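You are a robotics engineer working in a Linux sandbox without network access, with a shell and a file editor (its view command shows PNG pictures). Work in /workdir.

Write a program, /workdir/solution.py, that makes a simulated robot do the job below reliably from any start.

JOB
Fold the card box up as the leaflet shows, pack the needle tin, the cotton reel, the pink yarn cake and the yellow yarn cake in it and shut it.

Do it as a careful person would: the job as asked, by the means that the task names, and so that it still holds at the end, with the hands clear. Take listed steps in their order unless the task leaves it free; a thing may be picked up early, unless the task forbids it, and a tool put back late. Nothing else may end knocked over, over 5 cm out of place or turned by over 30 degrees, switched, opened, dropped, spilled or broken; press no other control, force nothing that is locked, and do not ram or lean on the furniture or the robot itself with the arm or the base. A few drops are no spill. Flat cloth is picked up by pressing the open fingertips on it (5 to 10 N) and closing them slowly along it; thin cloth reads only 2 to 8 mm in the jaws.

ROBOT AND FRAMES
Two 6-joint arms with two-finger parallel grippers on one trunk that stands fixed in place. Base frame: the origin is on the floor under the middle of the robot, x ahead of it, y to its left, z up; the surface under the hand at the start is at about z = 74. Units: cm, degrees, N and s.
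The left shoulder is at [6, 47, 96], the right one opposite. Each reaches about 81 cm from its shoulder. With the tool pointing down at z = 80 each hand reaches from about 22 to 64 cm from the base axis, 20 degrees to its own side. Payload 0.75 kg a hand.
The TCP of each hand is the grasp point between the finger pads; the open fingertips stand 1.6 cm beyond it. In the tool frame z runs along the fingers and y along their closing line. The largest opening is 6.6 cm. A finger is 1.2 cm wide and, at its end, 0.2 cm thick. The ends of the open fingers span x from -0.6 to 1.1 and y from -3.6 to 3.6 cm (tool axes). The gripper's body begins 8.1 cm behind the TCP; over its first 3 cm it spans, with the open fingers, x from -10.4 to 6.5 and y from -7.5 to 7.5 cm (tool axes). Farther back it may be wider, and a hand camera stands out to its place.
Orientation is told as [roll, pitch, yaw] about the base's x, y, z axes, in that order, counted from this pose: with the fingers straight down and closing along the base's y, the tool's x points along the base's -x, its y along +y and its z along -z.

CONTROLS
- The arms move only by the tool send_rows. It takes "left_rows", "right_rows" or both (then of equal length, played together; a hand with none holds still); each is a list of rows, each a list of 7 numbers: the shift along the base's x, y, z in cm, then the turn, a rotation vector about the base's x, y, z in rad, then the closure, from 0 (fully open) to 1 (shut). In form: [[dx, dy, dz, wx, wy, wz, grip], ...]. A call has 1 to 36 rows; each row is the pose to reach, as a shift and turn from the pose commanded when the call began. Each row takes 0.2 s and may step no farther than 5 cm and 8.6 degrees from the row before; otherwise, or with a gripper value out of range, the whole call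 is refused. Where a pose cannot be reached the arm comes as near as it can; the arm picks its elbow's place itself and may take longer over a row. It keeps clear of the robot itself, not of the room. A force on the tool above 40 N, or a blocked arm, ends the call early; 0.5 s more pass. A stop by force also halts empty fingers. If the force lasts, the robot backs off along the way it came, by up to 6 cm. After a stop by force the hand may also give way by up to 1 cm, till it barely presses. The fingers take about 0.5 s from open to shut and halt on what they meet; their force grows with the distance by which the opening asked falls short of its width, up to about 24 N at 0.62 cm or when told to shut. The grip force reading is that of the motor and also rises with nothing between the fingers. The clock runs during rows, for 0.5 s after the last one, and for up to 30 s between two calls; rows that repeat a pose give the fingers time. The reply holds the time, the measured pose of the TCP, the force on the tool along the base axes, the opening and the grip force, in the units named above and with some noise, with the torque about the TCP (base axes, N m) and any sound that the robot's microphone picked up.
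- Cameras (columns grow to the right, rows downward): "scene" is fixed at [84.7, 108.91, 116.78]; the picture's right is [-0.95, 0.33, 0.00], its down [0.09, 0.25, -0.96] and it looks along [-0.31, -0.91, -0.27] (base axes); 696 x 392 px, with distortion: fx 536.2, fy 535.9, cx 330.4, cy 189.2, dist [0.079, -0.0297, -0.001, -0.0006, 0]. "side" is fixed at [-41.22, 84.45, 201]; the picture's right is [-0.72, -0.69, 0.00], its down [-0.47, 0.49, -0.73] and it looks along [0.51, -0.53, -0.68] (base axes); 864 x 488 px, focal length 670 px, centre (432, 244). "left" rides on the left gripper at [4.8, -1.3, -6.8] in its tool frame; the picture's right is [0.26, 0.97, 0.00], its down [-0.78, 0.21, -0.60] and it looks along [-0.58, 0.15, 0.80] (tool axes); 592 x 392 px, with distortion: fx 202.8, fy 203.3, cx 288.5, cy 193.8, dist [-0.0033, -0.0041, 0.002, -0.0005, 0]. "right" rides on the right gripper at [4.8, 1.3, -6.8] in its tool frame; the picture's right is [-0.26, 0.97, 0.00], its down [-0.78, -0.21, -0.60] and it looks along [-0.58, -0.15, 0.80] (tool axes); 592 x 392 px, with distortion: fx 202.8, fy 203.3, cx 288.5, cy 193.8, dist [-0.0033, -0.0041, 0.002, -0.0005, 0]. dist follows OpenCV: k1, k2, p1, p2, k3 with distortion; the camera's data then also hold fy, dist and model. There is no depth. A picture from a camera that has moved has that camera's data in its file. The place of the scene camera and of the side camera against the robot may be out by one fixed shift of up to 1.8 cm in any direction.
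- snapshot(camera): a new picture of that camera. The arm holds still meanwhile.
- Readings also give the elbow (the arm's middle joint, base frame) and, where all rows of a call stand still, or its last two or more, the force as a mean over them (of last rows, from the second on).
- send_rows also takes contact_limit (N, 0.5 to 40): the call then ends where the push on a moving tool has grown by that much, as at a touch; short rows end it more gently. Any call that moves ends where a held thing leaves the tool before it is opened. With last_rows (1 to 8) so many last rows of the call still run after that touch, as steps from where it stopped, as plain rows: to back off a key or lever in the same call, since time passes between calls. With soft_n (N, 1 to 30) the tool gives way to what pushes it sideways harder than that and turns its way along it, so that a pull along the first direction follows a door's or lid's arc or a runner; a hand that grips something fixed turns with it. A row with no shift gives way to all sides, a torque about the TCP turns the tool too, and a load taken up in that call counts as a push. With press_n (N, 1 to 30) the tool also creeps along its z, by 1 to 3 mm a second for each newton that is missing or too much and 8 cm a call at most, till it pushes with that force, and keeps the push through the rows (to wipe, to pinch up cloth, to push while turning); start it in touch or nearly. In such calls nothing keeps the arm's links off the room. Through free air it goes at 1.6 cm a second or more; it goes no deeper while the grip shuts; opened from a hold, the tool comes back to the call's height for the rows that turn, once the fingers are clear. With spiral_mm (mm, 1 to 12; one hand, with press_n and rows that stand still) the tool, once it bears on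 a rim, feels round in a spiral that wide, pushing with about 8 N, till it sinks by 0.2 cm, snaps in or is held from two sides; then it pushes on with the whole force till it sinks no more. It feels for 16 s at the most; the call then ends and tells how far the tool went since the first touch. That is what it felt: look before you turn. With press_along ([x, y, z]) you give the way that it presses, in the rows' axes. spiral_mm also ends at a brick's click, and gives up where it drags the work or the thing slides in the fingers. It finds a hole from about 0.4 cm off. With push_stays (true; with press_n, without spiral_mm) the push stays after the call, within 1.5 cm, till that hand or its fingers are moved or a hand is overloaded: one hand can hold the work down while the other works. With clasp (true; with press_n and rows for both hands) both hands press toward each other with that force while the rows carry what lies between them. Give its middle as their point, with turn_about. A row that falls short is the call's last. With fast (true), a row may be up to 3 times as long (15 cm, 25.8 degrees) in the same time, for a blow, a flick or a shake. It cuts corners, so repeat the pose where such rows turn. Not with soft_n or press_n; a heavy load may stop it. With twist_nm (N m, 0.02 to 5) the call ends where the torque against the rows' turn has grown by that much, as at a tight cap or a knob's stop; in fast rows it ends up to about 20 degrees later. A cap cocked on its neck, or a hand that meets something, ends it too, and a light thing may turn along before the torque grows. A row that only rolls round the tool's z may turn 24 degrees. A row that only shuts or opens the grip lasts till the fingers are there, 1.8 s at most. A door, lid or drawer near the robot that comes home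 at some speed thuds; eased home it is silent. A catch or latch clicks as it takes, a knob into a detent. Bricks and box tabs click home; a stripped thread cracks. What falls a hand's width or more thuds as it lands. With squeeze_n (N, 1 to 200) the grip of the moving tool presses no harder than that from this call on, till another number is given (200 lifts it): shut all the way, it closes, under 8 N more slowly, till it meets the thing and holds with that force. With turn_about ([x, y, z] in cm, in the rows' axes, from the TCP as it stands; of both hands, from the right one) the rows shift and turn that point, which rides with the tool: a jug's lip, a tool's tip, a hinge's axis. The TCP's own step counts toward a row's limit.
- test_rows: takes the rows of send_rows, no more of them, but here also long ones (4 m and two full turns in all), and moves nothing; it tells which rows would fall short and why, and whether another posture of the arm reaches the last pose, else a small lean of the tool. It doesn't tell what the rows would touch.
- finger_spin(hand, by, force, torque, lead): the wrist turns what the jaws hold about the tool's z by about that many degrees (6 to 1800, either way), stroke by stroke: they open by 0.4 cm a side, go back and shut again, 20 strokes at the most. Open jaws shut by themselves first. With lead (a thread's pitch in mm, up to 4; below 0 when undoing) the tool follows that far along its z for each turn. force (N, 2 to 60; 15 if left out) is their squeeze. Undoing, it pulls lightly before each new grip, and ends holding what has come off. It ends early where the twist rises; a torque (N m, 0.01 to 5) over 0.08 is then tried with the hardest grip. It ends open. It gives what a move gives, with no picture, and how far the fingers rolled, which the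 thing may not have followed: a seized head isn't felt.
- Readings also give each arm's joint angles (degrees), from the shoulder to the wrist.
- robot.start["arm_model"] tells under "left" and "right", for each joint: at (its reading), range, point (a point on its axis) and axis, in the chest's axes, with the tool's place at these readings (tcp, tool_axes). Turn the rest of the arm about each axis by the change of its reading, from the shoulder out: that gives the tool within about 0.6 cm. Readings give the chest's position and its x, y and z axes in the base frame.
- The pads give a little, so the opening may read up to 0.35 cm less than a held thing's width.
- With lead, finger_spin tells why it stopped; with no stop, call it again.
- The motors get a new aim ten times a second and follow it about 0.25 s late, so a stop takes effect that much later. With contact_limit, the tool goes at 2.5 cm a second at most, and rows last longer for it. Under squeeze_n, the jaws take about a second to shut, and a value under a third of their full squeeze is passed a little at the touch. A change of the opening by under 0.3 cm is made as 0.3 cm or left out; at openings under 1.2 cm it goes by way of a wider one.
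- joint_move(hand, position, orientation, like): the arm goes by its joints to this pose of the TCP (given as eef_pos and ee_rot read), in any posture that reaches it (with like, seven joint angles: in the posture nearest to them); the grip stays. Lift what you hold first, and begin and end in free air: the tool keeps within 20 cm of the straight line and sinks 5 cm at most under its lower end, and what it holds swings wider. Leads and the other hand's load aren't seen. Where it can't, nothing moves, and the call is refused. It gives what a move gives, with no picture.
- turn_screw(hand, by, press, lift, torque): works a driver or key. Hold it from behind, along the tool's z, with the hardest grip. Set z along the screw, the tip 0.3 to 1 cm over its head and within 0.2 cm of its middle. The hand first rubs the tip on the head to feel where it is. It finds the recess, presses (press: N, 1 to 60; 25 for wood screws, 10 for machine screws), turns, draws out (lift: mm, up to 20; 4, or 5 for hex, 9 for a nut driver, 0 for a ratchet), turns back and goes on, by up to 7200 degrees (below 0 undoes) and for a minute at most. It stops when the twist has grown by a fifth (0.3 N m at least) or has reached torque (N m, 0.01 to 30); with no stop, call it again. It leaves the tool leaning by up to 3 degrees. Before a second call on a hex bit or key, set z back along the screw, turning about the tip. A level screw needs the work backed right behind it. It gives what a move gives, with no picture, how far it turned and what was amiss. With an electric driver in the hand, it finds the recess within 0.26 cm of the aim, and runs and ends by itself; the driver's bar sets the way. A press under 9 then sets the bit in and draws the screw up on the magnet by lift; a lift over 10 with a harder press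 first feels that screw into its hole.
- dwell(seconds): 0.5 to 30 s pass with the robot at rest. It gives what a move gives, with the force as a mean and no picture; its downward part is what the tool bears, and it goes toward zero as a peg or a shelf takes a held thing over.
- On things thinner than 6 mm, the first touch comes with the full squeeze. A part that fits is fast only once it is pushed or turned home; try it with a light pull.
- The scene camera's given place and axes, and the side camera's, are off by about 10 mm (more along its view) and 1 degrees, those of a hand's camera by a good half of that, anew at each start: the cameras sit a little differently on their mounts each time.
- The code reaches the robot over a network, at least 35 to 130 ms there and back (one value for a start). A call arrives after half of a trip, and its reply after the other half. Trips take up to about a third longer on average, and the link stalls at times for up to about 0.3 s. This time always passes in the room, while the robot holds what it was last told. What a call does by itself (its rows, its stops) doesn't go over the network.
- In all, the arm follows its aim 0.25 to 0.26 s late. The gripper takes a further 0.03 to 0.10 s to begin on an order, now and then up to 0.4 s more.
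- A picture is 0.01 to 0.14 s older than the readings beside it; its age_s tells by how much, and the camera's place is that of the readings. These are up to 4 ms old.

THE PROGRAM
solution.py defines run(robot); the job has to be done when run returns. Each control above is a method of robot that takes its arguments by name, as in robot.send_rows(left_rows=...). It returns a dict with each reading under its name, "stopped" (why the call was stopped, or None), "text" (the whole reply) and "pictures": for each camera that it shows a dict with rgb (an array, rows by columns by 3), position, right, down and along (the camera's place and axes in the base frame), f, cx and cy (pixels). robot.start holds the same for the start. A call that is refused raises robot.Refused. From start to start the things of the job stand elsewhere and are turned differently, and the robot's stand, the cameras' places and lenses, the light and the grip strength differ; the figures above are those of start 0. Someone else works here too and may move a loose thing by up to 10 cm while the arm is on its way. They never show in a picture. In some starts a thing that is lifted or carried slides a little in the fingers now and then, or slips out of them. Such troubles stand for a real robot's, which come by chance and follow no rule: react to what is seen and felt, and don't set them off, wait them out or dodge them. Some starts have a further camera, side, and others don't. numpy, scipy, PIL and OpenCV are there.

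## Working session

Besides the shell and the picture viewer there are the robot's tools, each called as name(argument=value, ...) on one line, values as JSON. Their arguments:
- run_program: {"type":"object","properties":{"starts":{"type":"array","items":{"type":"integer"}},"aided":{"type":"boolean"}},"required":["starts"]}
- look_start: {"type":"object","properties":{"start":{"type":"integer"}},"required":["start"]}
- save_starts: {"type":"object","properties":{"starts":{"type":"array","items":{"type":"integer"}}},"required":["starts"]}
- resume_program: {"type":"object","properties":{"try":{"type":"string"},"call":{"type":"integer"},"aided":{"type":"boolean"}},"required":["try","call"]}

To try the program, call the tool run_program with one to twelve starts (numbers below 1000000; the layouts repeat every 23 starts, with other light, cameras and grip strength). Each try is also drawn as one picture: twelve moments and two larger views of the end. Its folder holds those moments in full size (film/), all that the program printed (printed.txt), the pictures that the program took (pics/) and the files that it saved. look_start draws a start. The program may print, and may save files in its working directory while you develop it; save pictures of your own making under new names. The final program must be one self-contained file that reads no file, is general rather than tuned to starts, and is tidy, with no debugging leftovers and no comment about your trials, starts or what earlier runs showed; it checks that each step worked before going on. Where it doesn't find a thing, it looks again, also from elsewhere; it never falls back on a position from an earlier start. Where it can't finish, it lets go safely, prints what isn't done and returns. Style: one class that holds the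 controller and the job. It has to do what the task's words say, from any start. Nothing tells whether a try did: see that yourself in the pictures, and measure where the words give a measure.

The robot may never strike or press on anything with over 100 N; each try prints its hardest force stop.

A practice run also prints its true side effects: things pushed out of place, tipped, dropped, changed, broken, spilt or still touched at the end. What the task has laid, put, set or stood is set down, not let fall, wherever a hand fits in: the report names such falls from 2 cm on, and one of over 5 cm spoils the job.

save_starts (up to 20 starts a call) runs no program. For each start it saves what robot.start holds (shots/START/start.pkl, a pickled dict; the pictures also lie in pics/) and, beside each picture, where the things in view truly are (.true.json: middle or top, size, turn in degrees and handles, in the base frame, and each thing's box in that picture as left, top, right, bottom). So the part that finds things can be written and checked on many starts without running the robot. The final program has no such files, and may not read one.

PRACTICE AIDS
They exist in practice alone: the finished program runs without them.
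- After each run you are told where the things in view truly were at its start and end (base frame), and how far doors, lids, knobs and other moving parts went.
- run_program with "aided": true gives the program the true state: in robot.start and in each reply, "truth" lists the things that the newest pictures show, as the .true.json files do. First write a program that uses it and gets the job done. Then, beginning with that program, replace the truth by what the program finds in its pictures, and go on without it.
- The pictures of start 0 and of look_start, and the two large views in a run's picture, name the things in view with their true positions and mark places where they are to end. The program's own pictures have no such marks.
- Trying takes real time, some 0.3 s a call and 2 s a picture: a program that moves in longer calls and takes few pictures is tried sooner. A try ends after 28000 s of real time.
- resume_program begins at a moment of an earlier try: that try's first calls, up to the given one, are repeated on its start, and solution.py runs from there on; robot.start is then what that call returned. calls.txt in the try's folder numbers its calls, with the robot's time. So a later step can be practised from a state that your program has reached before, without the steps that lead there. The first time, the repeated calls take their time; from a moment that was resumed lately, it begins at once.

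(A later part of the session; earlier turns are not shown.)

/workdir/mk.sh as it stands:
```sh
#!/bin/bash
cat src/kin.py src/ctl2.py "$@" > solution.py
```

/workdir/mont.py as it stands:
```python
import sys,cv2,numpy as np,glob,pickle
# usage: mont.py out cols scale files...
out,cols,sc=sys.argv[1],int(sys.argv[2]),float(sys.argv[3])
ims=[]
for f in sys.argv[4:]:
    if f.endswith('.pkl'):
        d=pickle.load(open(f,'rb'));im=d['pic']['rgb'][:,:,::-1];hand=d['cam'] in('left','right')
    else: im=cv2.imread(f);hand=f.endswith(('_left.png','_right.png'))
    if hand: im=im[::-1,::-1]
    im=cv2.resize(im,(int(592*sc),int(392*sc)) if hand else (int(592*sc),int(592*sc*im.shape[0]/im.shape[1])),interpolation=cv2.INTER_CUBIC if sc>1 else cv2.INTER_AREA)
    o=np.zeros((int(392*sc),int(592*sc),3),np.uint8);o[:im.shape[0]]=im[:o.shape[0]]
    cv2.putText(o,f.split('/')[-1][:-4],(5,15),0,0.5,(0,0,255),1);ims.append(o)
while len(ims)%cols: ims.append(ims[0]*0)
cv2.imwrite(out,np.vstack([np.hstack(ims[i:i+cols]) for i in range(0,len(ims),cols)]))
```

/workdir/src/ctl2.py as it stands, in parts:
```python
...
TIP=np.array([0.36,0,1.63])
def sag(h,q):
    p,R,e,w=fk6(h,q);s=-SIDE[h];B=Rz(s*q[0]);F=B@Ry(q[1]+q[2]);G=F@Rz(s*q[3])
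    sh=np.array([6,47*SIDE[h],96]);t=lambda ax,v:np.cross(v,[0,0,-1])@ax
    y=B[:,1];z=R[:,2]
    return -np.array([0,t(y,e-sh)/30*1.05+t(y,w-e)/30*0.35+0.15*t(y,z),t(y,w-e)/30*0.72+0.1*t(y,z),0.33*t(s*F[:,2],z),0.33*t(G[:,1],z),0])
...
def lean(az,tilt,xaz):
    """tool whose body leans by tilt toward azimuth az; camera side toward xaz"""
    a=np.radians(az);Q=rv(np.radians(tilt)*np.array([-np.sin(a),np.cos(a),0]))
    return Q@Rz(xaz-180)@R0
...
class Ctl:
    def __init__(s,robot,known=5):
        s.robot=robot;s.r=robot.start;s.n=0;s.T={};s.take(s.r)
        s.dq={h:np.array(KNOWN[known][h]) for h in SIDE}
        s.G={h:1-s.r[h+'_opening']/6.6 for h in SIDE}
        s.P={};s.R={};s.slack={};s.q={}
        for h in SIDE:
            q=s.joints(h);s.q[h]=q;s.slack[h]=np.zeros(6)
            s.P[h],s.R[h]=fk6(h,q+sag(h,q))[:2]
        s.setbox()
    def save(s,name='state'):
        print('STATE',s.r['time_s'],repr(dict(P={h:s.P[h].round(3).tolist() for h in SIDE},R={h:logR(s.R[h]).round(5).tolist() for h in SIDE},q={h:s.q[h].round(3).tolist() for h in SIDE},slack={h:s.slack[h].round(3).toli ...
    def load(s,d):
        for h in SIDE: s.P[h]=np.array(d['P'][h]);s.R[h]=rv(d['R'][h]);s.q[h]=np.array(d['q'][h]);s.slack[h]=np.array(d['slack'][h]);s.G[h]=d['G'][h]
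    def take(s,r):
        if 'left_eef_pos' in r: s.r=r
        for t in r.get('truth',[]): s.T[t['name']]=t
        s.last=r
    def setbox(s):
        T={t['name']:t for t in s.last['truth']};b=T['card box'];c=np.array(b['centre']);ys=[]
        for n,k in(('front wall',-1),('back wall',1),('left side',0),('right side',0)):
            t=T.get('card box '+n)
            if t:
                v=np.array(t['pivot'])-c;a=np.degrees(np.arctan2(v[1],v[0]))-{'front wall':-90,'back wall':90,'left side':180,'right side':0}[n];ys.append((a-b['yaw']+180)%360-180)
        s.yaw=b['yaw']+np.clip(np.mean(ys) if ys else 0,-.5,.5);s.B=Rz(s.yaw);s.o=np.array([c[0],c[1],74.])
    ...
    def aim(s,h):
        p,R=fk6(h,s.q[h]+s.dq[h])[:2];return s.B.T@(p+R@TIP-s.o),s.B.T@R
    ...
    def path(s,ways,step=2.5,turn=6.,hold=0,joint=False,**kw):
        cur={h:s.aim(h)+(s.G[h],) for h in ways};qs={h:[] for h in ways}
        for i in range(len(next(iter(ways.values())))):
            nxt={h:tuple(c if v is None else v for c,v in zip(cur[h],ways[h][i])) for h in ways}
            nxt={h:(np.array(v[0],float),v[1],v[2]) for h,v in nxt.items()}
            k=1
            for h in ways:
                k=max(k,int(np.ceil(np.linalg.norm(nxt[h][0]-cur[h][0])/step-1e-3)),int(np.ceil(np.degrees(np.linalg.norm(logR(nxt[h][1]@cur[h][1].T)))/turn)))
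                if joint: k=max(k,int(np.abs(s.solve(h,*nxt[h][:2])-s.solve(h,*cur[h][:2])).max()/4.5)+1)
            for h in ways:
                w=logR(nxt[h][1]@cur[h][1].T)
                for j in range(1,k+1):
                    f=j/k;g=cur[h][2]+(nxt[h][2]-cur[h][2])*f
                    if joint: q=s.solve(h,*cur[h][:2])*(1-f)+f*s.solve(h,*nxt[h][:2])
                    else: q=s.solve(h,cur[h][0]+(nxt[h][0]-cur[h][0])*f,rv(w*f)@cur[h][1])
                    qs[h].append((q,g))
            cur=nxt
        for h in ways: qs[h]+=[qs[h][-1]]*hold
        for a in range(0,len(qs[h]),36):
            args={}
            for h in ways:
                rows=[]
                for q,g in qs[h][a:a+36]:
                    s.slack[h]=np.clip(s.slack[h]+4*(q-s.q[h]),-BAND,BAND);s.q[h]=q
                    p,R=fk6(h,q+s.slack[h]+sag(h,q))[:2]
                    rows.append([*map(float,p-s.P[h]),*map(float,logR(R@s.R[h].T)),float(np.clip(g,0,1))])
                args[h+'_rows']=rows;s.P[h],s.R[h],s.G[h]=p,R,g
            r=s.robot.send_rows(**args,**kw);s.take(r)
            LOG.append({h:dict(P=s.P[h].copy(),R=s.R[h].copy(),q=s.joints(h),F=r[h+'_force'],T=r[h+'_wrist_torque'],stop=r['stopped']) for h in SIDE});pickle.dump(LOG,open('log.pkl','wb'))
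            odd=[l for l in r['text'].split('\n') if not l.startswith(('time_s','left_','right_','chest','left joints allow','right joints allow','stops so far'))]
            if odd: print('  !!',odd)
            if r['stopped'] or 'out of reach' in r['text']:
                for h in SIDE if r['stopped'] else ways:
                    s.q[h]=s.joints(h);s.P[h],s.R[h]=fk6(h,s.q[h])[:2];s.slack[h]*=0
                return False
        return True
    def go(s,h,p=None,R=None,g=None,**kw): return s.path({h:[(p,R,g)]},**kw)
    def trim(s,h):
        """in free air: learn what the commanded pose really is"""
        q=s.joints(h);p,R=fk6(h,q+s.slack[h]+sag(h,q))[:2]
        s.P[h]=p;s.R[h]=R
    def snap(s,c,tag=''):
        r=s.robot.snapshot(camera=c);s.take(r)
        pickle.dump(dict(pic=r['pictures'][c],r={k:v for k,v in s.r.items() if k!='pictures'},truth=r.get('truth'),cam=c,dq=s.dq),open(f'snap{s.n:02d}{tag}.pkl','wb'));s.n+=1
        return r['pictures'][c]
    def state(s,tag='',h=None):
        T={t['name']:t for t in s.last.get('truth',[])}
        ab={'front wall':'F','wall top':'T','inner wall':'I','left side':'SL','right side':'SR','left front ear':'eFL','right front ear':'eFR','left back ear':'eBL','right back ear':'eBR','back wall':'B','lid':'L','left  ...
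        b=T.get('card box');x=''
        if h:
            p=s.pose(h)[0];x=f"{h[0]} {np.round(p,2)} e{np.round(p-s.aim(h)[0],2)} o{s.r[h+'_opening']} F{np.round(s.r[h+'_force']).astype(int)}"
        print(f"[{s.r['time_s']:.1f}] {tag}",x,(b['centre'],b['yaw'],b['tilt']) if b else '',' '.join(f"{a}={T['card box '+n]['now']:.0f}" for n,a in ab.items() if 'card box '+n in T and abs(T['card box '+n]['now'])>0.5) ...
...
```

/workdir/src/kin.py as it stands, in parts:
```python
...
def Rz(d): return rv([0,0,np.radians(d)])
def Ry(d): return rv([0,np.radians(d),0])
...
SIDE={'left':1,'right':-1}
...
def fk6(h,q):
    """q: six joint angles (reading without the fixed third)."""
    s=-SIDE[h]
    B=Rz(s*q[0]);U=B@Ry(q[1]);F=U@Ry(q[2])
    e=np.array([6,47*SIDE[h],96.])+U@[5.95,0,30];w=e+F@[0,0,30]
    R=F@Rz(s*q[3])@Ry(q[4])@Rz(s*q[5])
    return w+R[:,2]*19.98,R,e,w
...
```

```bash
cd /workdir && python3 - <<'EOF'
s=open('src/ctl2.py').read()
s=s.replace("LOG=[]\n",'''LOG=[]
KP=np.array([50,330,300,12,42,12.])
def give(h,q,F):
    """extra joint command (deg) that makes the tip push with F (base frame)"""
    p,R,e,w=fk6(h,q);s=-SIDE[h];B=Rz(s*q[0]);Fa=B@Ry(q[1]+q[2]);G=Fa@Rz(s*q[3]);t=p+R@TIP
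    sh=np.array([6,47*SIDE[h],96])
    T=[np.cross(t-o,F)@ax/100 for ax,o in((s*B[:,2],sh),(B[:,1],sh),(B[:,1],e),(s*Fa[:,2],w),(G[:,1],w),(s*R[:,2],w))]
    return np.degrees(np.array(T)/KP)
''')
s=s.replace("s.P={};s.R={};","s.F={h:np.zeros(3) for h in SIDE};s.P={};s.R={};")
s=s.replace("cur={h:s.aim(h)+(s.G[h],) for h in ways}","cur={h:s.aim(h)+(s.G[h],s.F[h]) for h in ways}")
s=s.replace("zip(cur[h],ways[h][i]))","zip(cur[h],tuple(ways[h][i])+(None,)*4))")
s=s.replace("(np.array(v[0],float),v[1],v[2]) for","(np.array(v[0],float),v[1],v[2],np.array(v[3],float)) for")
s=s.replace("                if joint: k=","                k=max(k,int(np.ceil(np.linalg.norm(nxt[h][3]-cur[h][3])/5)))\n                if joint: k=")
s=s.replace("qs[h].append((q,g))","qs[h].append((q,g,cur[h][3]*(1-f)+f*nxt[h][3]))")
s=s.replace("for q,g in qs[h][a:a+36]:","for q,g,F in qs[h][a:a+36]:")
s=s.replace("p,R=fk6(h,q+s.slack[h]+sag(h,q))[:2]\n                    rows","p,R=fk6(h,q+s.slack[h]+sag(h,q)+give(h,q,s.B@F))[:2];s.F[h]=F\n                    rows")
s=s.replace("s.slack[h]*=0","s.slack[h]*=0;s.F[h]=np.zeros(3)")
s=s.replace("def go(s,h,p=None,R=None,g=None,**kw): return s.path({h:[(p,R,g)]},**kw)","def go(s,h,p=None,R=None,g=None,F=None,**kw): return s.path({h:[(p,R,g,F)]},**kw)")
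s=s.replace("G={h:float(s.G[h]) for h in SIDE})","G={h:float(s.G[h]) for h in SIDE},F={h:s.F[h].round(2).tolist() for h in SIDE})")
s=s.replace("s.G[h]=d['G'][h]","s.G[h]=d['G'][h];s.F[h]=np.array(d['F'][h])")
s=s.replace("print('STATE',s.r['time_s'],repr(dict(","open(name+'.txt','w').write(repr(dict(")
open('src/ctl2.py','w').write(s)
EOF
grep -n "def save" -A2 src/ctl2.py | cut -c1-200
cat > src/e6.py <<'EOF'
def run(robot):
    c=Ctl(robot);L,R='left','right'
    Rh=lean(100,20,190);Rs=lean(180,8,270)
    c.path({L:[([2,8,12],Rh,1)],R:[([-10,-6,10],Rs,0)]},joint=True)
    for h in SIDE:c.trim(h)
    c.path({L:[([3,6,2],),([3,6,0.4],)]},step=1.5)
    c.go(L,F=[0,0,-18],hold=2);c.state('hold',L)
    off=Rs[:,1]*3.3*np.sign(Rs[2,1])
    y=-6
    c.setbox();e=-13.47
    c.go(R,np.array([e-0.8,y,2])+off)
    c.go(R,np.array([e-0.8,y,0.0])+off,F=[0,0,-2],step=0.7,hold=2);c.state('',R)
    c.go(R,np.array([e,y,0.0])+off,step=0.4);c.go(R,F=[10,0,-2],hold=1);c.state('',R)
    for a in(10,20,35,50):
        u=np.array([-np.cos(np.radians(a)),0,np.sin(np.radians(a))]);t=np.array([u[2],0,-u[0]])
        c.go(R,np.array([-8.15,y,0])+5.32*u+off,F=-u*(10 if a<30 else 6)+t*2,step=0.6);c.state(str(a),R)
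    c.snap(R)
    c.go(R,F=[0,0,0]);c.go(R,np.array([-14.5,y,2])+off,step=1);c.state('rest',R)
    c.go(R,np.array([-14.5,y,0.6])+off,step=1);c.state('rest',R)
    c.go(R,np.array([-11.5,y,0.6])+off,step=1);c.state('under',R)
    for x,z in((-10.5,3),(-8.5,3.5),(-11.5,3),(-7.5,3.5),(-10.5,3.5),(-6.5,3.5),(-10.5,3.5),(-5.5,3.3),(-10.5,3.5)):
        c.go(R,np.array([x,y,z])+off,step=0.8);c.state(str(x),R)
    c.snap(R);c.snap('scene');c.state('',L)
    for i in range(2): c.take(robot.dwell(seconds=8));c.state()
    c.save()
EOF
./mk.sh src/e6.py
```

```text
35:    def save(s,name='state'):
36-        open(name+'.txt','w').write(repr(dict(P={h:s.P[h].round(3).tolist() for h in SIDE},R={h:logR(s.R[h]).round(5).tolist() for h in SIDE},q={h:s.q[h].round(3).tolist() for h in SIDE},slack={h:s
37-    def load(s,d):
```

run_program(starts=[5], aided=true)

```text
start 5: the program ran to its end; ended at 53 s after 29 calls; force stops 0; side effects: pack is still touched; picture: runs/012_start5/film.png
truly, at the start (base frame, cm): card box middle [39.2, -5.4, 74.1], turned 1.0 degrees; needle tin middle [43.2, -33.1, 74.9], turned -23.0 degrees; card box inside top [39.2, -5.3, 74.3], turned 1.0 degrees; cotton reel middle [59.0, -24.3, 75.1], turned -43.0 degrees; pink yarn cake middle [40.4, 35.3, 75.2], turned -104.0 degrees; yellow yarn cake middle [54.2, 32.4, 75.2], turned 89.0 degrees; card box front wall middle [39.4, -16.8, 74.1], turned to -0.0 degrees (shut 90.0, open 0.0); card box wall top middle [39.4, -19.8, 74.1], turned to -0.0 degrees (shut 90.0, open 0.0); card box inner wall middle [39.5, -22.7, 74.1], turned to -0.0 degrees (shut 90.0, open 0.0); card box left front ear middle [28.6, -16.9, 74.1], turned to -0.0 degrees (shut 90.0, open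 0.0); card box right front ear middle [50.2, -16.5, 74.1], turned to -0.0 degrees (shut 90.0, open 0.0); card box left side middle [28.4, -5.6, 74.1], turned to -0.0 degrees (shut 90.0, open 0.0); card box right side middle [50.0, -5.3, 74.1], turned to -0.0 degrees (shut 90.0, open 0.0); card box left lid wing middle [29.1, 16.9, 74.1], turned to 0.0 degrees (shut 90.0, open 0.0); card box lid middle [38.9, 16.7, 74.1], turned to 0.0 degrees (shut 90.0, open 0.0); card box left back ear middle [28.2, 5.6, 74.1], turned to 0.0 degrees (shut 90.0, open 0.0)
truly, at the end (base frame, cm): card box middle [41.3, -5.0, 74.1], turned 11.0 degrees; needle tin middle [43.2, -33.1, 74.9], turned -23.0 degrees; card box inside top [41.3, -4.9, 74.3], turned 11.0 degrees; cotton reel middle [59.0, -24.3, 75.1], turned -43.0 degrees; pink yarn cake middle [40.4, 35.3, 75.2], turned -104.0 degrees; yellow yarn cake middle [54.2, 32.4, 75.2], turned 89.0 degrees; card box back wall middle [39.2, 6.1, 74.1], turned to 0.1 degrees (shut 90.0, open 0.0); card box left side middle [30.7, -7.1, 74.2], turned to 0.1 degrees (shut 90.0, open 0.0); card box left front ear middle [32.8, -18.1, 74.2], turned to 0.3 degrees (shut 90.0, open 0.0); card box right back ear middle [49.8, 8.0, 74.2], turned to 0.2 degrees (shut 90.0, open 0.0); card box right side middle [51.9, -3.0, 74.2], turned to 0.2 degrees (shut 90.0, open 0.0); card box front wall middle [43.4, -16.2, 74.2], turned to 0.0 degrees (shut 90.0, open 0.0); card box left back ear middle [28.6, 4.0, 74.2], turned to 0.2 degrees (shut 90.0, open 0.0); card box wall top middle [44.0, -19.1, 74.2], turned to -0.0 degrees (shut 90.0, open 0.0); card box lid middle [37.2, 16.7, 74.2], turned to -0.1 degrees (shut 90.0, open 0.0);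 card box right lid wing middle [46.7, 18.9, 74.2], turned to 0.0 degrees (shut 90.0, open 0.0)
truly, parts that move: card box front wall turns from 90 (shut) to 0 (open) degrees: -0 at the start, -0 to -0 on the way, 0 at the end; card box wall top turns from 90 (shut) to 0 (open) degrees: -0 at the start, -0 to -0 on the way, -0 at the end; card box inner wall turns from 90 (shut) to 0 (open) degrees: -0 at the start, -0 to -0 on the way, -0 at the end; card box left front ear turns from 90 (shut) to 0 (open) degrees: -0 at the start, -0 to 0.3 on the way, 0.3 at the end; card box right front ear turns from 90 (shut) to 0 (open) degrees: -0 at the start, -0 to -0 on the way, -0 at the end; card box left side turns from 90 (shut) to 0 (open) degrees: -0 at the start, -0 to 4.7 on the way, 0.1 at the end; card box right side turns from 90 (shut) to 0 (open) degrees: -0 at the start, -0 to 0.2 on the way, 0.2 at the end; card box left lid wing turns from 90 (shut) to 0 (open) degrees: 0 at the start, 0 to 0 on the way, 0 at the end
[7.9] hold l [3.18 6.04 0.39] e[ 0.18  0.04 -0.01] o0.0 F[ 3 -5 16] ([39.2, -5.4, 74.1], 1.0, 0) 
[10.8]  r [-11.08  -6.04   0.57] e[-0.08 -0.04  0.11] o6.59 F[ 1 -1 10] ([39.2, -5.4, 74.1], 1.0, 0) 
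[13.0]  r [-8.17 -6.79  0.75] e[ 2.03 -0.79  0.29] o6.59 F[-16  -7  10] ([40.5, -5.1, 74.1], 6.0, 0) 
[13.9] 10 r [-6.98 -7.57  1.2 ] e[ 3.14 -1.57 -0.19] o6.59 F[-5  0 -9] ([41.2, -5.0, 74.1], 10.0, 0) SL=5
[14.9] 20 r [-5.67 -7.77  2.5 ] e[ 4.21 -1.77  0.22] o6.59 F[-1  0 -6] ([41.3, -5.0, 74.1], 11.0, 0) 
[16.0] 35 r [-6.36 -7.3   3.53] e[ 2.88 -1.3   0.02] o6.59 F[ 2 -1 -6] ([41.3, -5.0, 74.1], 11.0, 0) 
[17.2] 50 r [-6.13 -7.16  4.36] e[ 2.17 -1.16 -0.17] o6.59 F[-1  1 -6] ([41.3, -5.0, 74.1], 11.0, 0) 
[19.6] rest r [-11.21  -5.91   2.53] e[0.03 0.09 0.07] o6.59 F[1 1 4] ([41.3, -5.0, 74.1], 11.0, 0) 
[20.5] rest r [-11.29  -5.99   1.05] e[-0.06  0.01 -0.01] o6.59 F[ 0 -1  3] ([41.3, -5.0, 74.1], 11.0, 0) 
[21.6] under r [-8.13 -5.92  1.15] e[0.1  0.08 0.09] o6.59 F[-5 -7  2] ([41.3, -5.0, 74.1], 11.0, 0) 
[23.1] -10.5 r [-7.28 -5.94  3.26] e[-0.05  0.06 -0.2 ] o6.59 F[-1  1 -6] ([41.3, -5.0, 74.1], 11.0, 0) 
[24.3] -8.5 r [-5.2  -5.93  4.04] e[0.03 0.07 0.08] o6.59 F[-6 -7  2] ([41.3, -5.0, 74.1], 11.0, 0) 
[25.6] -11.5 r [-8.25 -5.98  3.27] e[-0.02  0.02 -0.19] o6.59 F[ 6  8 -6] ([41.3, -5.0, 74.1], 11.0, 0) 
[27.4] -7.5 r [-4.19 -5.93  4.01] e[0.04 0.07 0.05] o6.59 F[-6 -7  2] ([41.3, -5.0, 74.1], 11.0, 0) 
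[28.8] -10.5 r [-7.25 -5.95  3.73] e[-0.01  0.05 -0.23] o6.59 F[ 5  9 -4] ([41.3, -5.0, 74.1], 11.0, 0) 
[30.3] -6.5 r [-3.16 -5.99  4.  ] e[0.07 0.01 0.04] o6.59 F[-6 -7  3] ([41.3, -5.0, 74.1], 11.0, 0) 
[31.9] -10.5 r [-7.33 -5.97  3.73] e[-0.1   0.03 -0.23] o6.59 F[ 7  8 -5] ([41.3, -5.0, 74.1], 11.0, 0) 
[33.8] -5.5 r [-2.18 -5.9   3.84] e[0.05 0.1  0.08] o6.59 F[-7 -7  3] ([41.3, -5.0, 74.1], 11.0, 0) 
[35.8] -10.5 r [-7.2  -6.01  3.69] e[ 0.03 -0.01 -0.27] o6.59 F[ 6  8 -4] ([41.3, -5.0, 74.1], 11.0, 0) 
[35.8]  l [4.16 6.76 0.42] e[1.17 0.75 0.02] o0.0 F[ 2  3 16] ([41.3, -5.0, 74.1], 11.0, 0) 
[44.5]   ([41.3, -5.0, 74.1], 11.0, 0) 
[53.0]   ([41.3, -5.0, 74.1], 11.0, 0)
```

```bash
cd /workdir && cat > src/e6.py <<'EOF'
def run(robot):
    c=Ctl(robot);L,R='left','right'
    Rh=lean(110,30,200);Rs=lean(180,8,270)
    y=-2
    c.path({L:[([6,y+4,12],Rh,1)],R:[([-12,y,10],Rs,0)]},joint=True)
    for h in SIDE:c.trim(h)
    c.path({L:[([6.5,y,2],),([6.5,y,0.4],)]},step=1.5)
    c.go(L,F=[0,0,-18],hold=2);c.state('hold',L)
    off=Rs[:,1]*3.3*np.sign(Rs[2,1])
    c.setbox();e=-13.47
    c.go(R,np.array([e-0.8,y,2])+off)
    c.go(R,np.array([e-0.8,y,0.0])+off,F=[0,0,-1],step=0.7,hold=2);c.state('',R)
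    c.go(R,np.array([e,y,0.0])+off,step=0.4);c.path({R:[(None,None,None,[9,0,-1])],L:[(None,None,None,[-6,0,-18])]},hold=1);c.state('',R)
    for a in(10,20,35,50):
        u=np.array([-np.cos(np.radians(a)),0,np.sin(np.radians(a))]);t=np.array([u[2],0,-u[0]])
        c.go(R,np.array([-8.15,y,0])+5.32*u+off,F=-u*(9 if a<30 else 6)+t*2,step=0.6);c.state(str(a),R)
    c.snap(R)
    c.path({R:[(None,None,None,[0,0,0])],L:[(None,None,None,[0,0,-18])]});c.go(R,np.array([-14.5,y,2])+off,step=1);c.state('rest',R)
    c.go(R,np.array([-14.5,y,0.6])+off,step=1);c.state('rest',R)
    c.go(R,np.array([-11.5,y,0.6])+off,step=1);c.state('under',R)
    for x,z in((-10.5,3),(-8.5,3.5),(-11.5,3),(-7.5,3.5),(-10.5,3.5),(-6.5,3.5),(-10.5,3.5),(-5.5,3.3),(-10.5,3.5)):
        c.go(R,np.array([x,y,z])+off,step=0.8);c.state(str(x),R)
    c.snap(R);c.snap('scene');c.state('',L)
    for i in range(2): c.take(robot.dwell(seconds=8));c.state()
    c.save()
EOF
./mk.sh src/e6.py
```

```text
(no output)
```

run_program(starts=[5], aided=true)

```text
start 5: the program ran to its end; ended at 49 s after 29 calls; force stops 0; side effects: pack is still touched; picture: runs/013_start5/film.png
truly, at the start (base frame, cm): card box middle [39.2, -5.4, 74.1], turned 1.0 degrees; needle tin middle [43.2, -33.1, 74.9], turned -23.0 degrees; card box inside top [39.2, -5.3, 74.3], turned 1.0 degrees; cotton reel middle [59.0, -24.3, 75.1], turned -43.0 degrees; pink yarn cake middle [40.4, 35.3, 75.2], turned -104.0 degrees; yellow yarn cake middle [54.2, 32.4, 75.2], turned 89.0 degrees; card box front wall middle [39.4, -16.8, 74.1], turned to -0.0 degrees (shut 90.0, open 0.0); card box wall top middle [39.4, -19.8, 74.1], turned to -0.0 degrees (shut 90.0, open 0.0); card box inner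 wall middle [39.5, -22.7, 74.1], turned to -0.0 degrees (shut 90.0, open 0.0); card box left front ear middle [28.6, -16.9, 74.1], turned to -0.0 degrees (shut 90.0, open 0.0); card box right front ear middle [50.2, -16.5, 74.1], turned to -0.0 degrees (shut 90.0, open 0.0); card box left side middle [28.4, -5.6, 74.1], turned to -0.0 degrees (shut 90.0, open 0.0); card box right side middle [50.0, -5.3, 74.1], turned to -0.0 degrees (shut 90.0, open 0.0); card box left lid wing middle [29.1, 16.9, 74.1], turned to 0.0 degrees (shut 90.0, open 0.0); card box lid middle [38.9, 16.7, 74.1], turned to 0.0 degrees (shut 90.0, open 0.0); card box left back ear middle [28.2, 5.6, 74.1], turned to 0.0 degrees (shut 90.0, open 0.0)
truly, at the end (base frame, cm): card box middle [40.5, -5.3, 74.1], turned 3.0 degrees; needle tin middle [43.2, -33.1, 74.9], turned -23.0 degrees; card box inside top [40.5, -5.1, 74.3], turned 3.0 degrees; cotton reel middle [59.0, -24.3, 75.1], turned -43.0 degrees; pink yarn cake middle [40.4, 35.3, 75.2], turned -104.0 degrees; yellow yarn cake middle [54.2, 32.4, 75.2], turned 89.0 degrees; card box right side middle [51.3, -4.8, 74.2], turned to 0.4 degrees (shut 90.0, open 0.0); card box left side middle [29.7, -5.8, 74.2], turned to 0.0 degrees (shut 90.0, open 0.0); card box front wall middle [41.0, -16.6, 74.2], turned to 0.3 degrees (shut 90.0, open 0.0); card box right front ear middle [51.8, -16.1, 74.2], turned to 0.3 degrees (shut 90.0, open 0.0); card box left front ear middle [30.2, -17.0, 74.2], turned to 0.0 degrees (shut 90.0, open 0.0); card box back wall middle [40.0, 6.0, 74.2], turned to 0.1 degrees (shut 90.0, open 0.0); card box right back ear middle [50.8, 6.4, 74.2], turned to 0.4 degrees (shut 90.0, open 0.0); card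 box left back ear middle [29.2, 5.5, 74.2], turned to 0.1 degrees (shut 90.0, open 0.0); card box wall top middle [41.1, -19.6, 74.2], turned to -0.0 degrees (shut 90.0, open 0.0); card box inner wall middle [41.3, -22.5, 74.2], turned to 0.0 degrees (shut 90.0, open 0.0)
truly, parts that move: card box front wall turns from 90 (shut) to 0 (open) degrees: -0 at the start, -0 to 0.4 on the way, 0.3 at the end; card box wall top turns from 90 (shut) to 0 (open) degrees: -0 at the start, -0 to -0 on the way, -0 at the end; card box inner wall turns from 90 (shut) to 0 (open) degrees: -0 at the start, -0 to -0 on the way, 0 at the end; card box left front ear turns from 90 (shut) to 0 (open) degrees: -0 at the start, -0 to 0.1 on the way, 0 at the end; card box right front ear turns from 90 (shut) to 0 (open) degrees: -0 at the start, -0 to 0.3 on the way, 0.3 at the end; card box left side turns from 90 (shut) to 0 (open) degrees: -0 at the start, -0 to 4.1 on the way, 0 at the end; card box right side turns from 90 (shut) to 0 (open) degrees: -0 at the start, -0 to 0.4 on the way, 0.4 at the end; card box left lid wing turns from 90 (shut) to 0 (open) degrees: 0 at the start, 0 to 0 on the way, 0 at the end
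=2
  !! ['right hand out of reach, approached as far as the arm can: row 1 (row 1: the arm would meet the other arm; short by 2.7 cm and 3.0 degrees)']
[16.5] 50 r [-9.42 -2.29  0.89] e[0. 0. 0.] o6.61 F[-15   2  -8] ([39.8, -5.5, 74.1], 2.0, 0) SL=2
  !! ['right hand out of reach, approached as far as the arm can: row 1 (row 1: the arm would meet the other arm; short by 1.0 cm and 1.0 degrees)']
[18.5] rest r [-7.05 -2.17  5.01] e[ 4.18 -0.17  2.55] o6.59 F[ 6 10 -5] ([40.6, -5.3, 74.1], 3.0, 0) 
[19.4] rest r [-6.97 -2.15  3.96] e[ 4.26 -0.15  2.9 ] o6.59 F[0 0 4] ([40.6, -5.3, 74.1], 3.0, 0) 
  !! ['right hand out of reach, approached as far as the arm can: row 2 (row 2: the arm would meet the other arm; short by 0.5 cm and 0.0 degrees)']
[20.4] under r [-5.41 -2.12  3.78] e[0. 0. 0.] o6.59 F[-5 -8  2] ([40.6, -5.3, 74.1], 3.0, 0) 
[21.6] -10.5 r [-6.72 -1.5   4.04] e[0.51 0.5  0.58] o6.59 F[ 6 10 -5] ([40.6, -5.3, 74.1], 3.0, 0) 
  !! ['right hand out of reach, approached as far as the arm can: row 2 (row 2: the arm would meet the other arm; short by 0.4 cm and 0.0 degrees)']
[22.7] -8.5 r [-5.71 -1.43  4.66] e[0. 0. 0.] o6.59 F[-5 -8  2] ([40.6, -5.3, 74.1], 3.0, 0) 
[24.1] -11.5 r [-7.72 -1.51  4.  ] e[0.51 0.49 0.55] o6.59 F[ 6  9 -6] ([40.6, -5.3, 74.1], 3.0, 0) 
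  !! ['right hand out of reach, approached as far as the arm can: row 5 (row 5: the arm would meet the other arm; short by 0.9 cm and 0.0 degrees)']
[25.6] -7.5 r [-5.25 -1.42  4.64] e[0. 0. 0.] o6.59 F[-6 -8  2] ([40.6, -5.3, 74.1], 3.0, 0) 
[26.8] -10.5 r [-6.71 -1.49  4.49] e[0.53 0.51 0.53] o6.59 F[ 5 10 -4] ([40.6, -5.3, 74.1], 3.0, 0) 
  !! ['right hand out of reach, approached as far as the arm can: row 3 (row 3: the arm would meet the other arm; short by 0.7 cm and 0.0 degrees)']
[27.9] -6.5 r [-4.97 -1.39  4.85] e[0. 0. 0.] o6.59 F[-6 -8  3] ([40.6, -5.3, 74.1], 3.0, 0) 
[29.3] -10.5 r [-6.72 -1.58  4.48] e[0.51 0.42 0.53] o6.59 F[ 7  9 -5] ([40.6, -5.3, 74.1], 3.0, 0) 
  !! ['right hand out of reach, approached as far as the arm can: row 4 (row 4: the arm would meet the other arm; short by 0.7 cm and 0.0 degrees)']
[30.6] -5.5 r [-4.46 -1.44  4.78] e[0. 0. 0.] o6.59 F[-6 -8  3] ([40.6, -5.3, 74.1], 3.0, 0) 
[32.0] -10.5 r [-6.77 -1.56  4.48] e[0.47 0.44 0.52] o6.59 F[ 6  8 -4] ([40.6, -5.3, 74.1], 3.0, 0) 
[32.0]  l [ 6.51 -1.73  0.44] e[ 0.03  0.09 -0.  ] o0.0 F[ 5  3 16] ([40.6, -5.3, 74.1], 3.0, 0) 
[40.7]   ([40.5, -5.3, 74.1], 3.0, 0) 
[49.2]   ([40.5, -5.3, 74.1], 3.0, 0)
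```

```bash
cd /workdir && head -14 runs/013_start5/printed.txt | cut -c1-220; python3 mont.py v/a.png 3 1.0 runs/013_start5/snap0*.pkl
```

```text
[8.2] hold l [ 6.52 -2.07  0.44] e[ 0.02 -0.07  0.04] o0.0 F[-3  2 14] ([39.2, -5.4, 74.1], 1.0, 0) 
[11.2]  r [-10.92  -2.08   0.58] e[ 0.08 -0.08  0.12] o6.59 F[ 0  0 10] ([39.2, -5.4, 74.1], 1.0, 0) 
[13.3]  r [-10.13  -1.86   0.67] e[0.07 0.14 0.21] o6.61 F[-22  -6  10] ([39.2, -5.4, 74.1], 1.0, 0) 
[14.2] 10 r [-9.67 -2.14  0.74] e[ 0.45 -0.14 -0.65] o6.61 F[-16   2  -8] ([39.6, -5.4, 74.1], 2.0, 0) SL=1
  !! ['right hand out of reach, approached as far as the arm can: row 1 (row 1: the arm would meet the other arm; short by 0.4 cm and 0.0 degrees)']
[15.0] 20 r [-9.46 -2.28  0.85] e[0. 0. 0.] o6.61 F[-15   2  -8] ([39.8, -5.5, 74.1], 2.0, 0) SL=2
  !! ['right hand out of reach, approached as far as the arm can: row 1 (row 1: the arm would meet the other arm; short by 2.7 cm and 3.0 degrees)']
[15.7] 35 r [-9.44 -2.29  0.87] e[0. 0. 0.] o6.61 F[-14   2  -8] ([39.8, -5.5, 74.1], 2.0, 0) SL=2
  !! ['right hand out of reach, approached as far as the arm can: row 1 (row 1: the arm would meet the other arm; short by 2.7 cm and 3.0 degrees)']
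[16.5] 50 r [-9.42 -2.29  0.89] e[0. 0. 0.] o6.61 F[-15   2  -8] ([39.8, -5.5, 74.1], 2.0, 0) SL=2
  !! ['right hand out of reach, approached as far as the arm can: row 1 (row 1: the arm would meet the other arm; short by 1.0 cm and 1.0 degrees)']
[18.5] rest r [-7.05 -2.17  5.01] e[ 4.18 -0.17  2.55] o6.59 F[ 6 10 -5] ([40.6, -5.3, 74.1], 3.0, 0) 
[19.4] rest r [-6.97 -2.15  3.96] e[ 4.26 -0.15  2.9 ] o6.59 F[0 0 4] ([40.6, -5.3, 74.1], 3.0, 0) 
  !! ['right hand out of reach, approached as far as the arm can: row 2 (row 2: the arm would meet the other arm; short by 0.5 cm and 0.0 degrees)']
```

View /workdir/runs/013_start5/film.png

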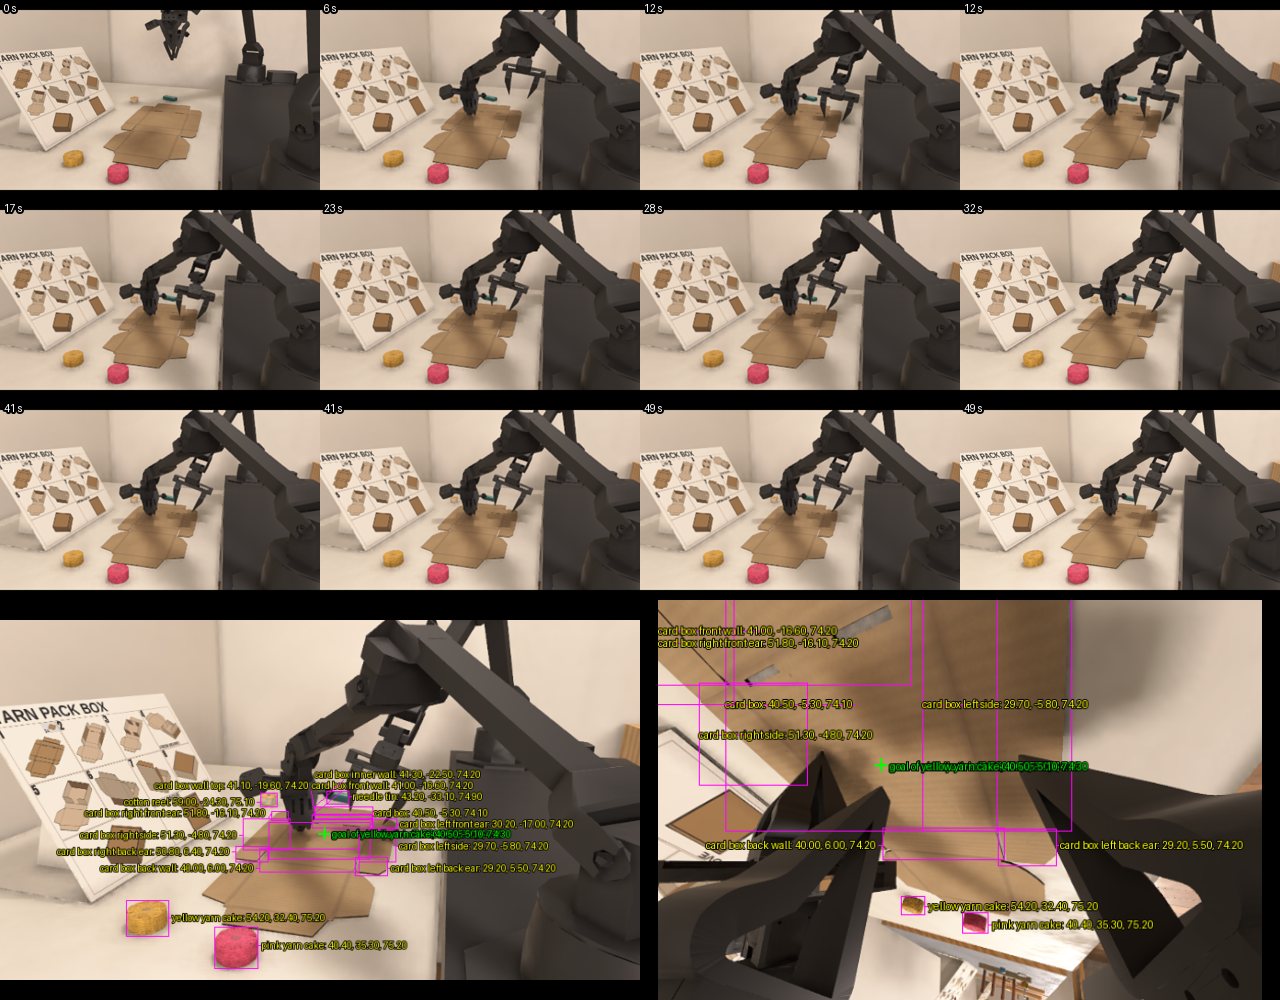

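```bash
cd /workdir && cat > src/e6.py <<'EOF'
def run(robot):
    c=Ctl(robot);L,R='left','right'
    y=-2
    def at(a,o,xi=-7.4):   # hand rolled inward by a about the inner tip
        Rs=lean(0,a,270);u=np.array([np.cos(np.radians(a)),0,-np.sin(np.radians(a))])
        return np.array([xi,y,0.32])-u*o/2,Rs
    p,Rs=at(-2.4,6.6)
    c.path({L:[([0,22,18],lean(110,20,200),1)],R:[(p+[0,0,8],Rs,0)]},joint=True)
    for h in SIDE:c.trim(h)
    c.path({R:[(p+[0,0,1.5],),(p,)]},step=1.5)
    c.go(R,F=[0,0,-18],hold=2);c.state('hold',R)
    c.go(R,g=1,squeeze_n=8,hold=3);c.state('shut',R);print(c.r['right_grip_force'])
    for a in(3,8,15,25,35,45):
        c.go(R,*at(a,6.1),turn=3);c.state(str(a),R);print(c.r['right_grip_force'])
    c.snap(R)
    c.go(R,g=0,hold=2);c.state('open',R)
    for i in range(2): c.take(robot.dwell(seconds=3));c.state()
    c.snap(R)
    c.save()
EOF
./mk.sh src/e6.py
```

```text
(no output)
```

run_program(starts=[5], aided=true)

```text
start 5: the program ran to its end; ended at 29 s after 15 calls; force stops 1, the hardest at 40 N; side effects: none; picture: runs/014_start5/film.png
truly, at the start (base frame, cm): card box middle [39.2, -5.4, 74.1], turned 1.0 degrees; needle tin middle [43.2, -33.1, 74.9], turned -23.0 degrees; card box inside top [39.2, -5.3, 74.3], turned 1.0 degrees; cotton reel middle [59.0, -24.3, 75.1], turned -43.0 degrees; pink yarn cake middle [40.4, 35.3, 75.2], turned -104.0 degrees; yellow yarn cake middle [54.2, 32.4, 75.2], turned 89.0 degrees; card box front wall middle [39.4, -16.8, 74.1], turned to -0.0 degrees (shut 90.0, open 0.0); card box wall top middle [39.4, -19.8, 74.1], turned to -0.0 degrees (shut 90.0, open 0.0); card box inner wall middle [39.5, -22.7, 74.1], turned to -0.0 degrees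 (shut 90.0, open 0.0); card box left front ear middle [28.6, -16.9, 74.1], turned to -0.0 degrees (shut 90.0, open 0.0); card box right front ear middle [50.2, -16.5, 74.1], turned to -0.0 degrees (shut 90.0, open 0.0); card box left side middle [28.4, -5.6, 74.1], turned to -0.0 degrees (shut 90.0, open 0.0); card box right side middle [50.0, -5.3, 74.1], turned to -0.0 degrees (shut 90.0, open 0.0); card box left lid wing middle [29.1, 16.9, 74.1], turned to 0.0 degrees (shut 90.0, open 0.0); card box lid middle [38.9, 16.7, 74.1], turned to 0.0 degrees (shut 90.0, open 0.0); card box left back ear middle [28.2, 5.6, 74.1], turned to 0.0 degrees (shut 90.0, open 0.0)
truly, at the end (base frame, cm): card box middle [39.9, -5.3, 74.1], turned 3.0 degrees; needle tin middle [43.2, -33.1, 74.9], turned -23.0 degrees; card box inside top [39.9, -5.2, 74.3], turned 3.0 degrees; cotton reel middle [59.0, -24.3, 75.1], turned -43.0 degrees; pink yarn cake middle [40.4, 35.3, 75.2], turned -104.0 degrees; yellow yarn cake middle [54.2, 32.4, 75.2], turned 89.0 degrees; card box left side middle [29.2, -5.9, 74.7], turned to 13.0 degrees (shut 90.0, open 0.0); card box left front ear middle [29.8, -17.1, 74.7], turned to -0.0 degrees (shut 90.0, open 0.0); card box left back ear middle [28.6, 5.4, 74.7], turned to 0.0 degrees (shut 90.0, open 0.0); card box front wall middle [40.5, -16.7, 74.2], turned to 0.8 degrees (shut 90.0, open 0.0); card box back wall middle [39.4, 6.0, 74.2], turned to 0.4 degrees (shut 90.0, open 0.0); card box wall top middle [40.6, -19.6, 74.2], turned to -0.1 degrees (shut 90.0, open 0.0); card box inner wall middle [40.8, -22.6, 74.3], turned to -0.1 degrees (shut 90.0, open 0.0); card box lid middle [38.8, 16.8, 74.2], turned to -0.5 degrees (shut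 90.0, open 0.0); card box right side middle [50.7, -4.8, 74.2], turned to 0.3 degrees (shut 90.0, open 0.0); card box right lid wing middle [48.5, 17.6, 74.2], turned to -0.0 degrees (shut 90.0, open 0.0)
truly, parts that move: card box front wall turns from 90 (shut) to 0 (open) degrees: -0 at the start, -0 to 0.8 on the way, 0.8 at the end; card box wall top turns from 90 (shut) to 0 (open) degrees: -0 at the start, -0.1 to -0 on the way, -0.1 at the end; card box inner wall turns from 90 (shut) to 0 (open) degrees: -0 at the start, -0.1 to -0 on the way, -0.1 at the end; card box left front ear turns from 90 (shut) to 0 (open) degrees: -0 at the start, -0 to -0 on the way, -0 at the end; card box right front ear turns from 90 (shut) to 0 (open) degrees: -0 at the start, -0 to -0 on the way, -0 at the end; card box left side turns from 90 (shut) to 0 (open) degrees: -0 at the start, -0 to 36 on the way, 13 at the end; card box right side turns from 90 (shut) to 0 (open) degrees: -0 at the start, -0 to 0.3 on the way, 0.3 at the end; card box left lid wing turns from 90 (shut) to 0 (open) degrees: 0 at the start, 0 to 0 on the way, 0 at the end
[7.5] hold r [-10.93  -1.81   0.23] e[-0.24  0.19  0.05] o6.57 F[-5 -6 21] ([39.2, -5.4, 74.1], 1.0, 0) 
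[13.7] shut r [-10.58  -1.79   0.24] e[0.12 0.21 0.06] o5.77 F[ 0  2 19] ([39.2, -5.4, 74.1], 1.0, 0) 
6.8
[14.6] 3 r [-10.57  -1.8    0.51] e[-0.13  0.2   0.03] o5.75 F[-6 -7 19] ([39.2, -5.4, 74.1], 1.0, 0) SL=6
5.9
[15.6] 8 r [-10.54  -1.82   0.73] e[-0.12  0.18 -0.02] o5.73 F[-9 -6 19] ([39.2, -5.4, 74.1], 1.0, 0) SL=11
5.6
[17.3] 15 r [-10.34  -1.84   1.05] e[ 0.    0.16 -0.06] o5.68 F[-11  -7  19] ([39.2, -5.4, 74.1], 1.0, 0) SL=17
9.1
[18.7] 25 r [-10.07  -1.87   1.45] e[ 0.1   0.13 -0.16] o5.64 F[-11  -7  22] ([39.4, -5.3, 74.1], 2.0, 0) SL=26
7.5
[20.0] 35 r [-9.78 -1.88  1.87] e[ 0.12  0.12 -0.2 ] o5.56 F[-14  -6  25] ([39.4, -5.2, 74.1], 2.0, 0) SL=36
5.2
[21.4] 45 r [-8.73 -2.02  1.52] e[ 0.82 -0.02 -0.96] o3.39 F[-7  1 21] ([39.4, -5.4, 74.1], 2.0, 0) SL=13
0.0
  !! ['stopped in row 1 (right hand): the force on the tool passed its limit at 40 N (the readings are from after the stop); the commanded pose is now the measured one']
[22.3] open r [-9.13 -2.05  2.54] e[0. 0. 0.] o6.03 F[-4 -4  2] ([39.9, -5.3, 74.1], 3.0, 0) F=1 SL=13
[25.8]   ([39.9, -5.3, 74.1], 3.0, 0) F=1 SL=13
[29.4]   ([39.9, -5.3, 74.1], 3.0, 0) F=1 SL=13
```

```bash
cd /workdir && cat > src/e6.py <<'EOF'
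def run(robot):
    c=Ctl(robot);L,R='left','right'
    y=-2
    def at(a,o,xi=-7.2,z=0.3):   # hand rolled inward by a about the inner tip
        Rs=lean(0,a,270);u=np.array([np.cos(np.radians(a)),0,-np.sin(np.radians(a))])
        return np.array([xi,y,z])-u*o/2,Rs
    p,Rs=at(-2.4,6.6)
    c.path({L:[([0,22,18],lean(110,20,200),1)],R:[(p+[0,0,8],Rs,0)]},joint=True)
    for h in SIDE:c.trim(h)
    c.path({R:[(p+[0,0,1.5],),(p,),(None,None,None,[0,0,-16])]},step=1.5,hold=1);c.state('hold',R)
    c.go(R,g=1,squeeze_n=10,hold=2);c.state('shut',R);print(c.r['right_grip_force'])
    c.path({R:[at(a,6.0)+(None,[min(a/8,4),0,-16]) for a in range(4,45,5)]},turn=6);c.state('rolled',R);print(c.r['right_grip_force'])
    c.go(R,*at(44,6.0,z=0.4),0,[0,0,0],hold=2);c.state('open',R)
    c.take(robot.dwell(seconds=3));c.state()
    c.setbox()
    c.path({R:[at(20,6.6,-7.4,0.8),at(0,6.6,-7.2,0.6),at(0,6.6)+(None,[0,0,-16])]},hold=1);c.state('hold',R)
    c.go(R,g=1,squeeze_n=8,hold=2);c.state('shut',R);c.snap(R)
    for a in(15,30,40,50):
        c.go(R,*at(a,c.r['right_opening']),None,[3,0,-16],turn=5);c.state(str(a),R)
    c.snap(R)
    c.go(R,*at(50,6.0,z=0.4),0,[0,0,0],hold=2);c.state('open',R)
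    c.take(robot.dwell(seconds=3));c.state()
    c.setbox()
    c.path({R:[at(25,6.6,-6.5,0.8),at(25,6.6,-6.2)+(None,[0,0,-12])]},hold=1);c.state('hold',R)
    for o in(5,4,3,2.5,2):
        c.go(R,*at(25,o,-6.2),1-o/6.6,step=0.2,squeeze_n=15);c.state(str(o),R)
    c.snap(R)
    c.go(R,*at(25,2,-6.2,0.5),None,[0,0,0]);c.go(R,*at(10,5,-6,1),1-5/6.6,hold=2);c.state('open',R)
    for i in range(2): c.take(robot.dwell(seconds=8));c.state()
    c.snap(R)
    c.save()
EOF
./mk.sh src/e6.py
```

```text
(no output)
```

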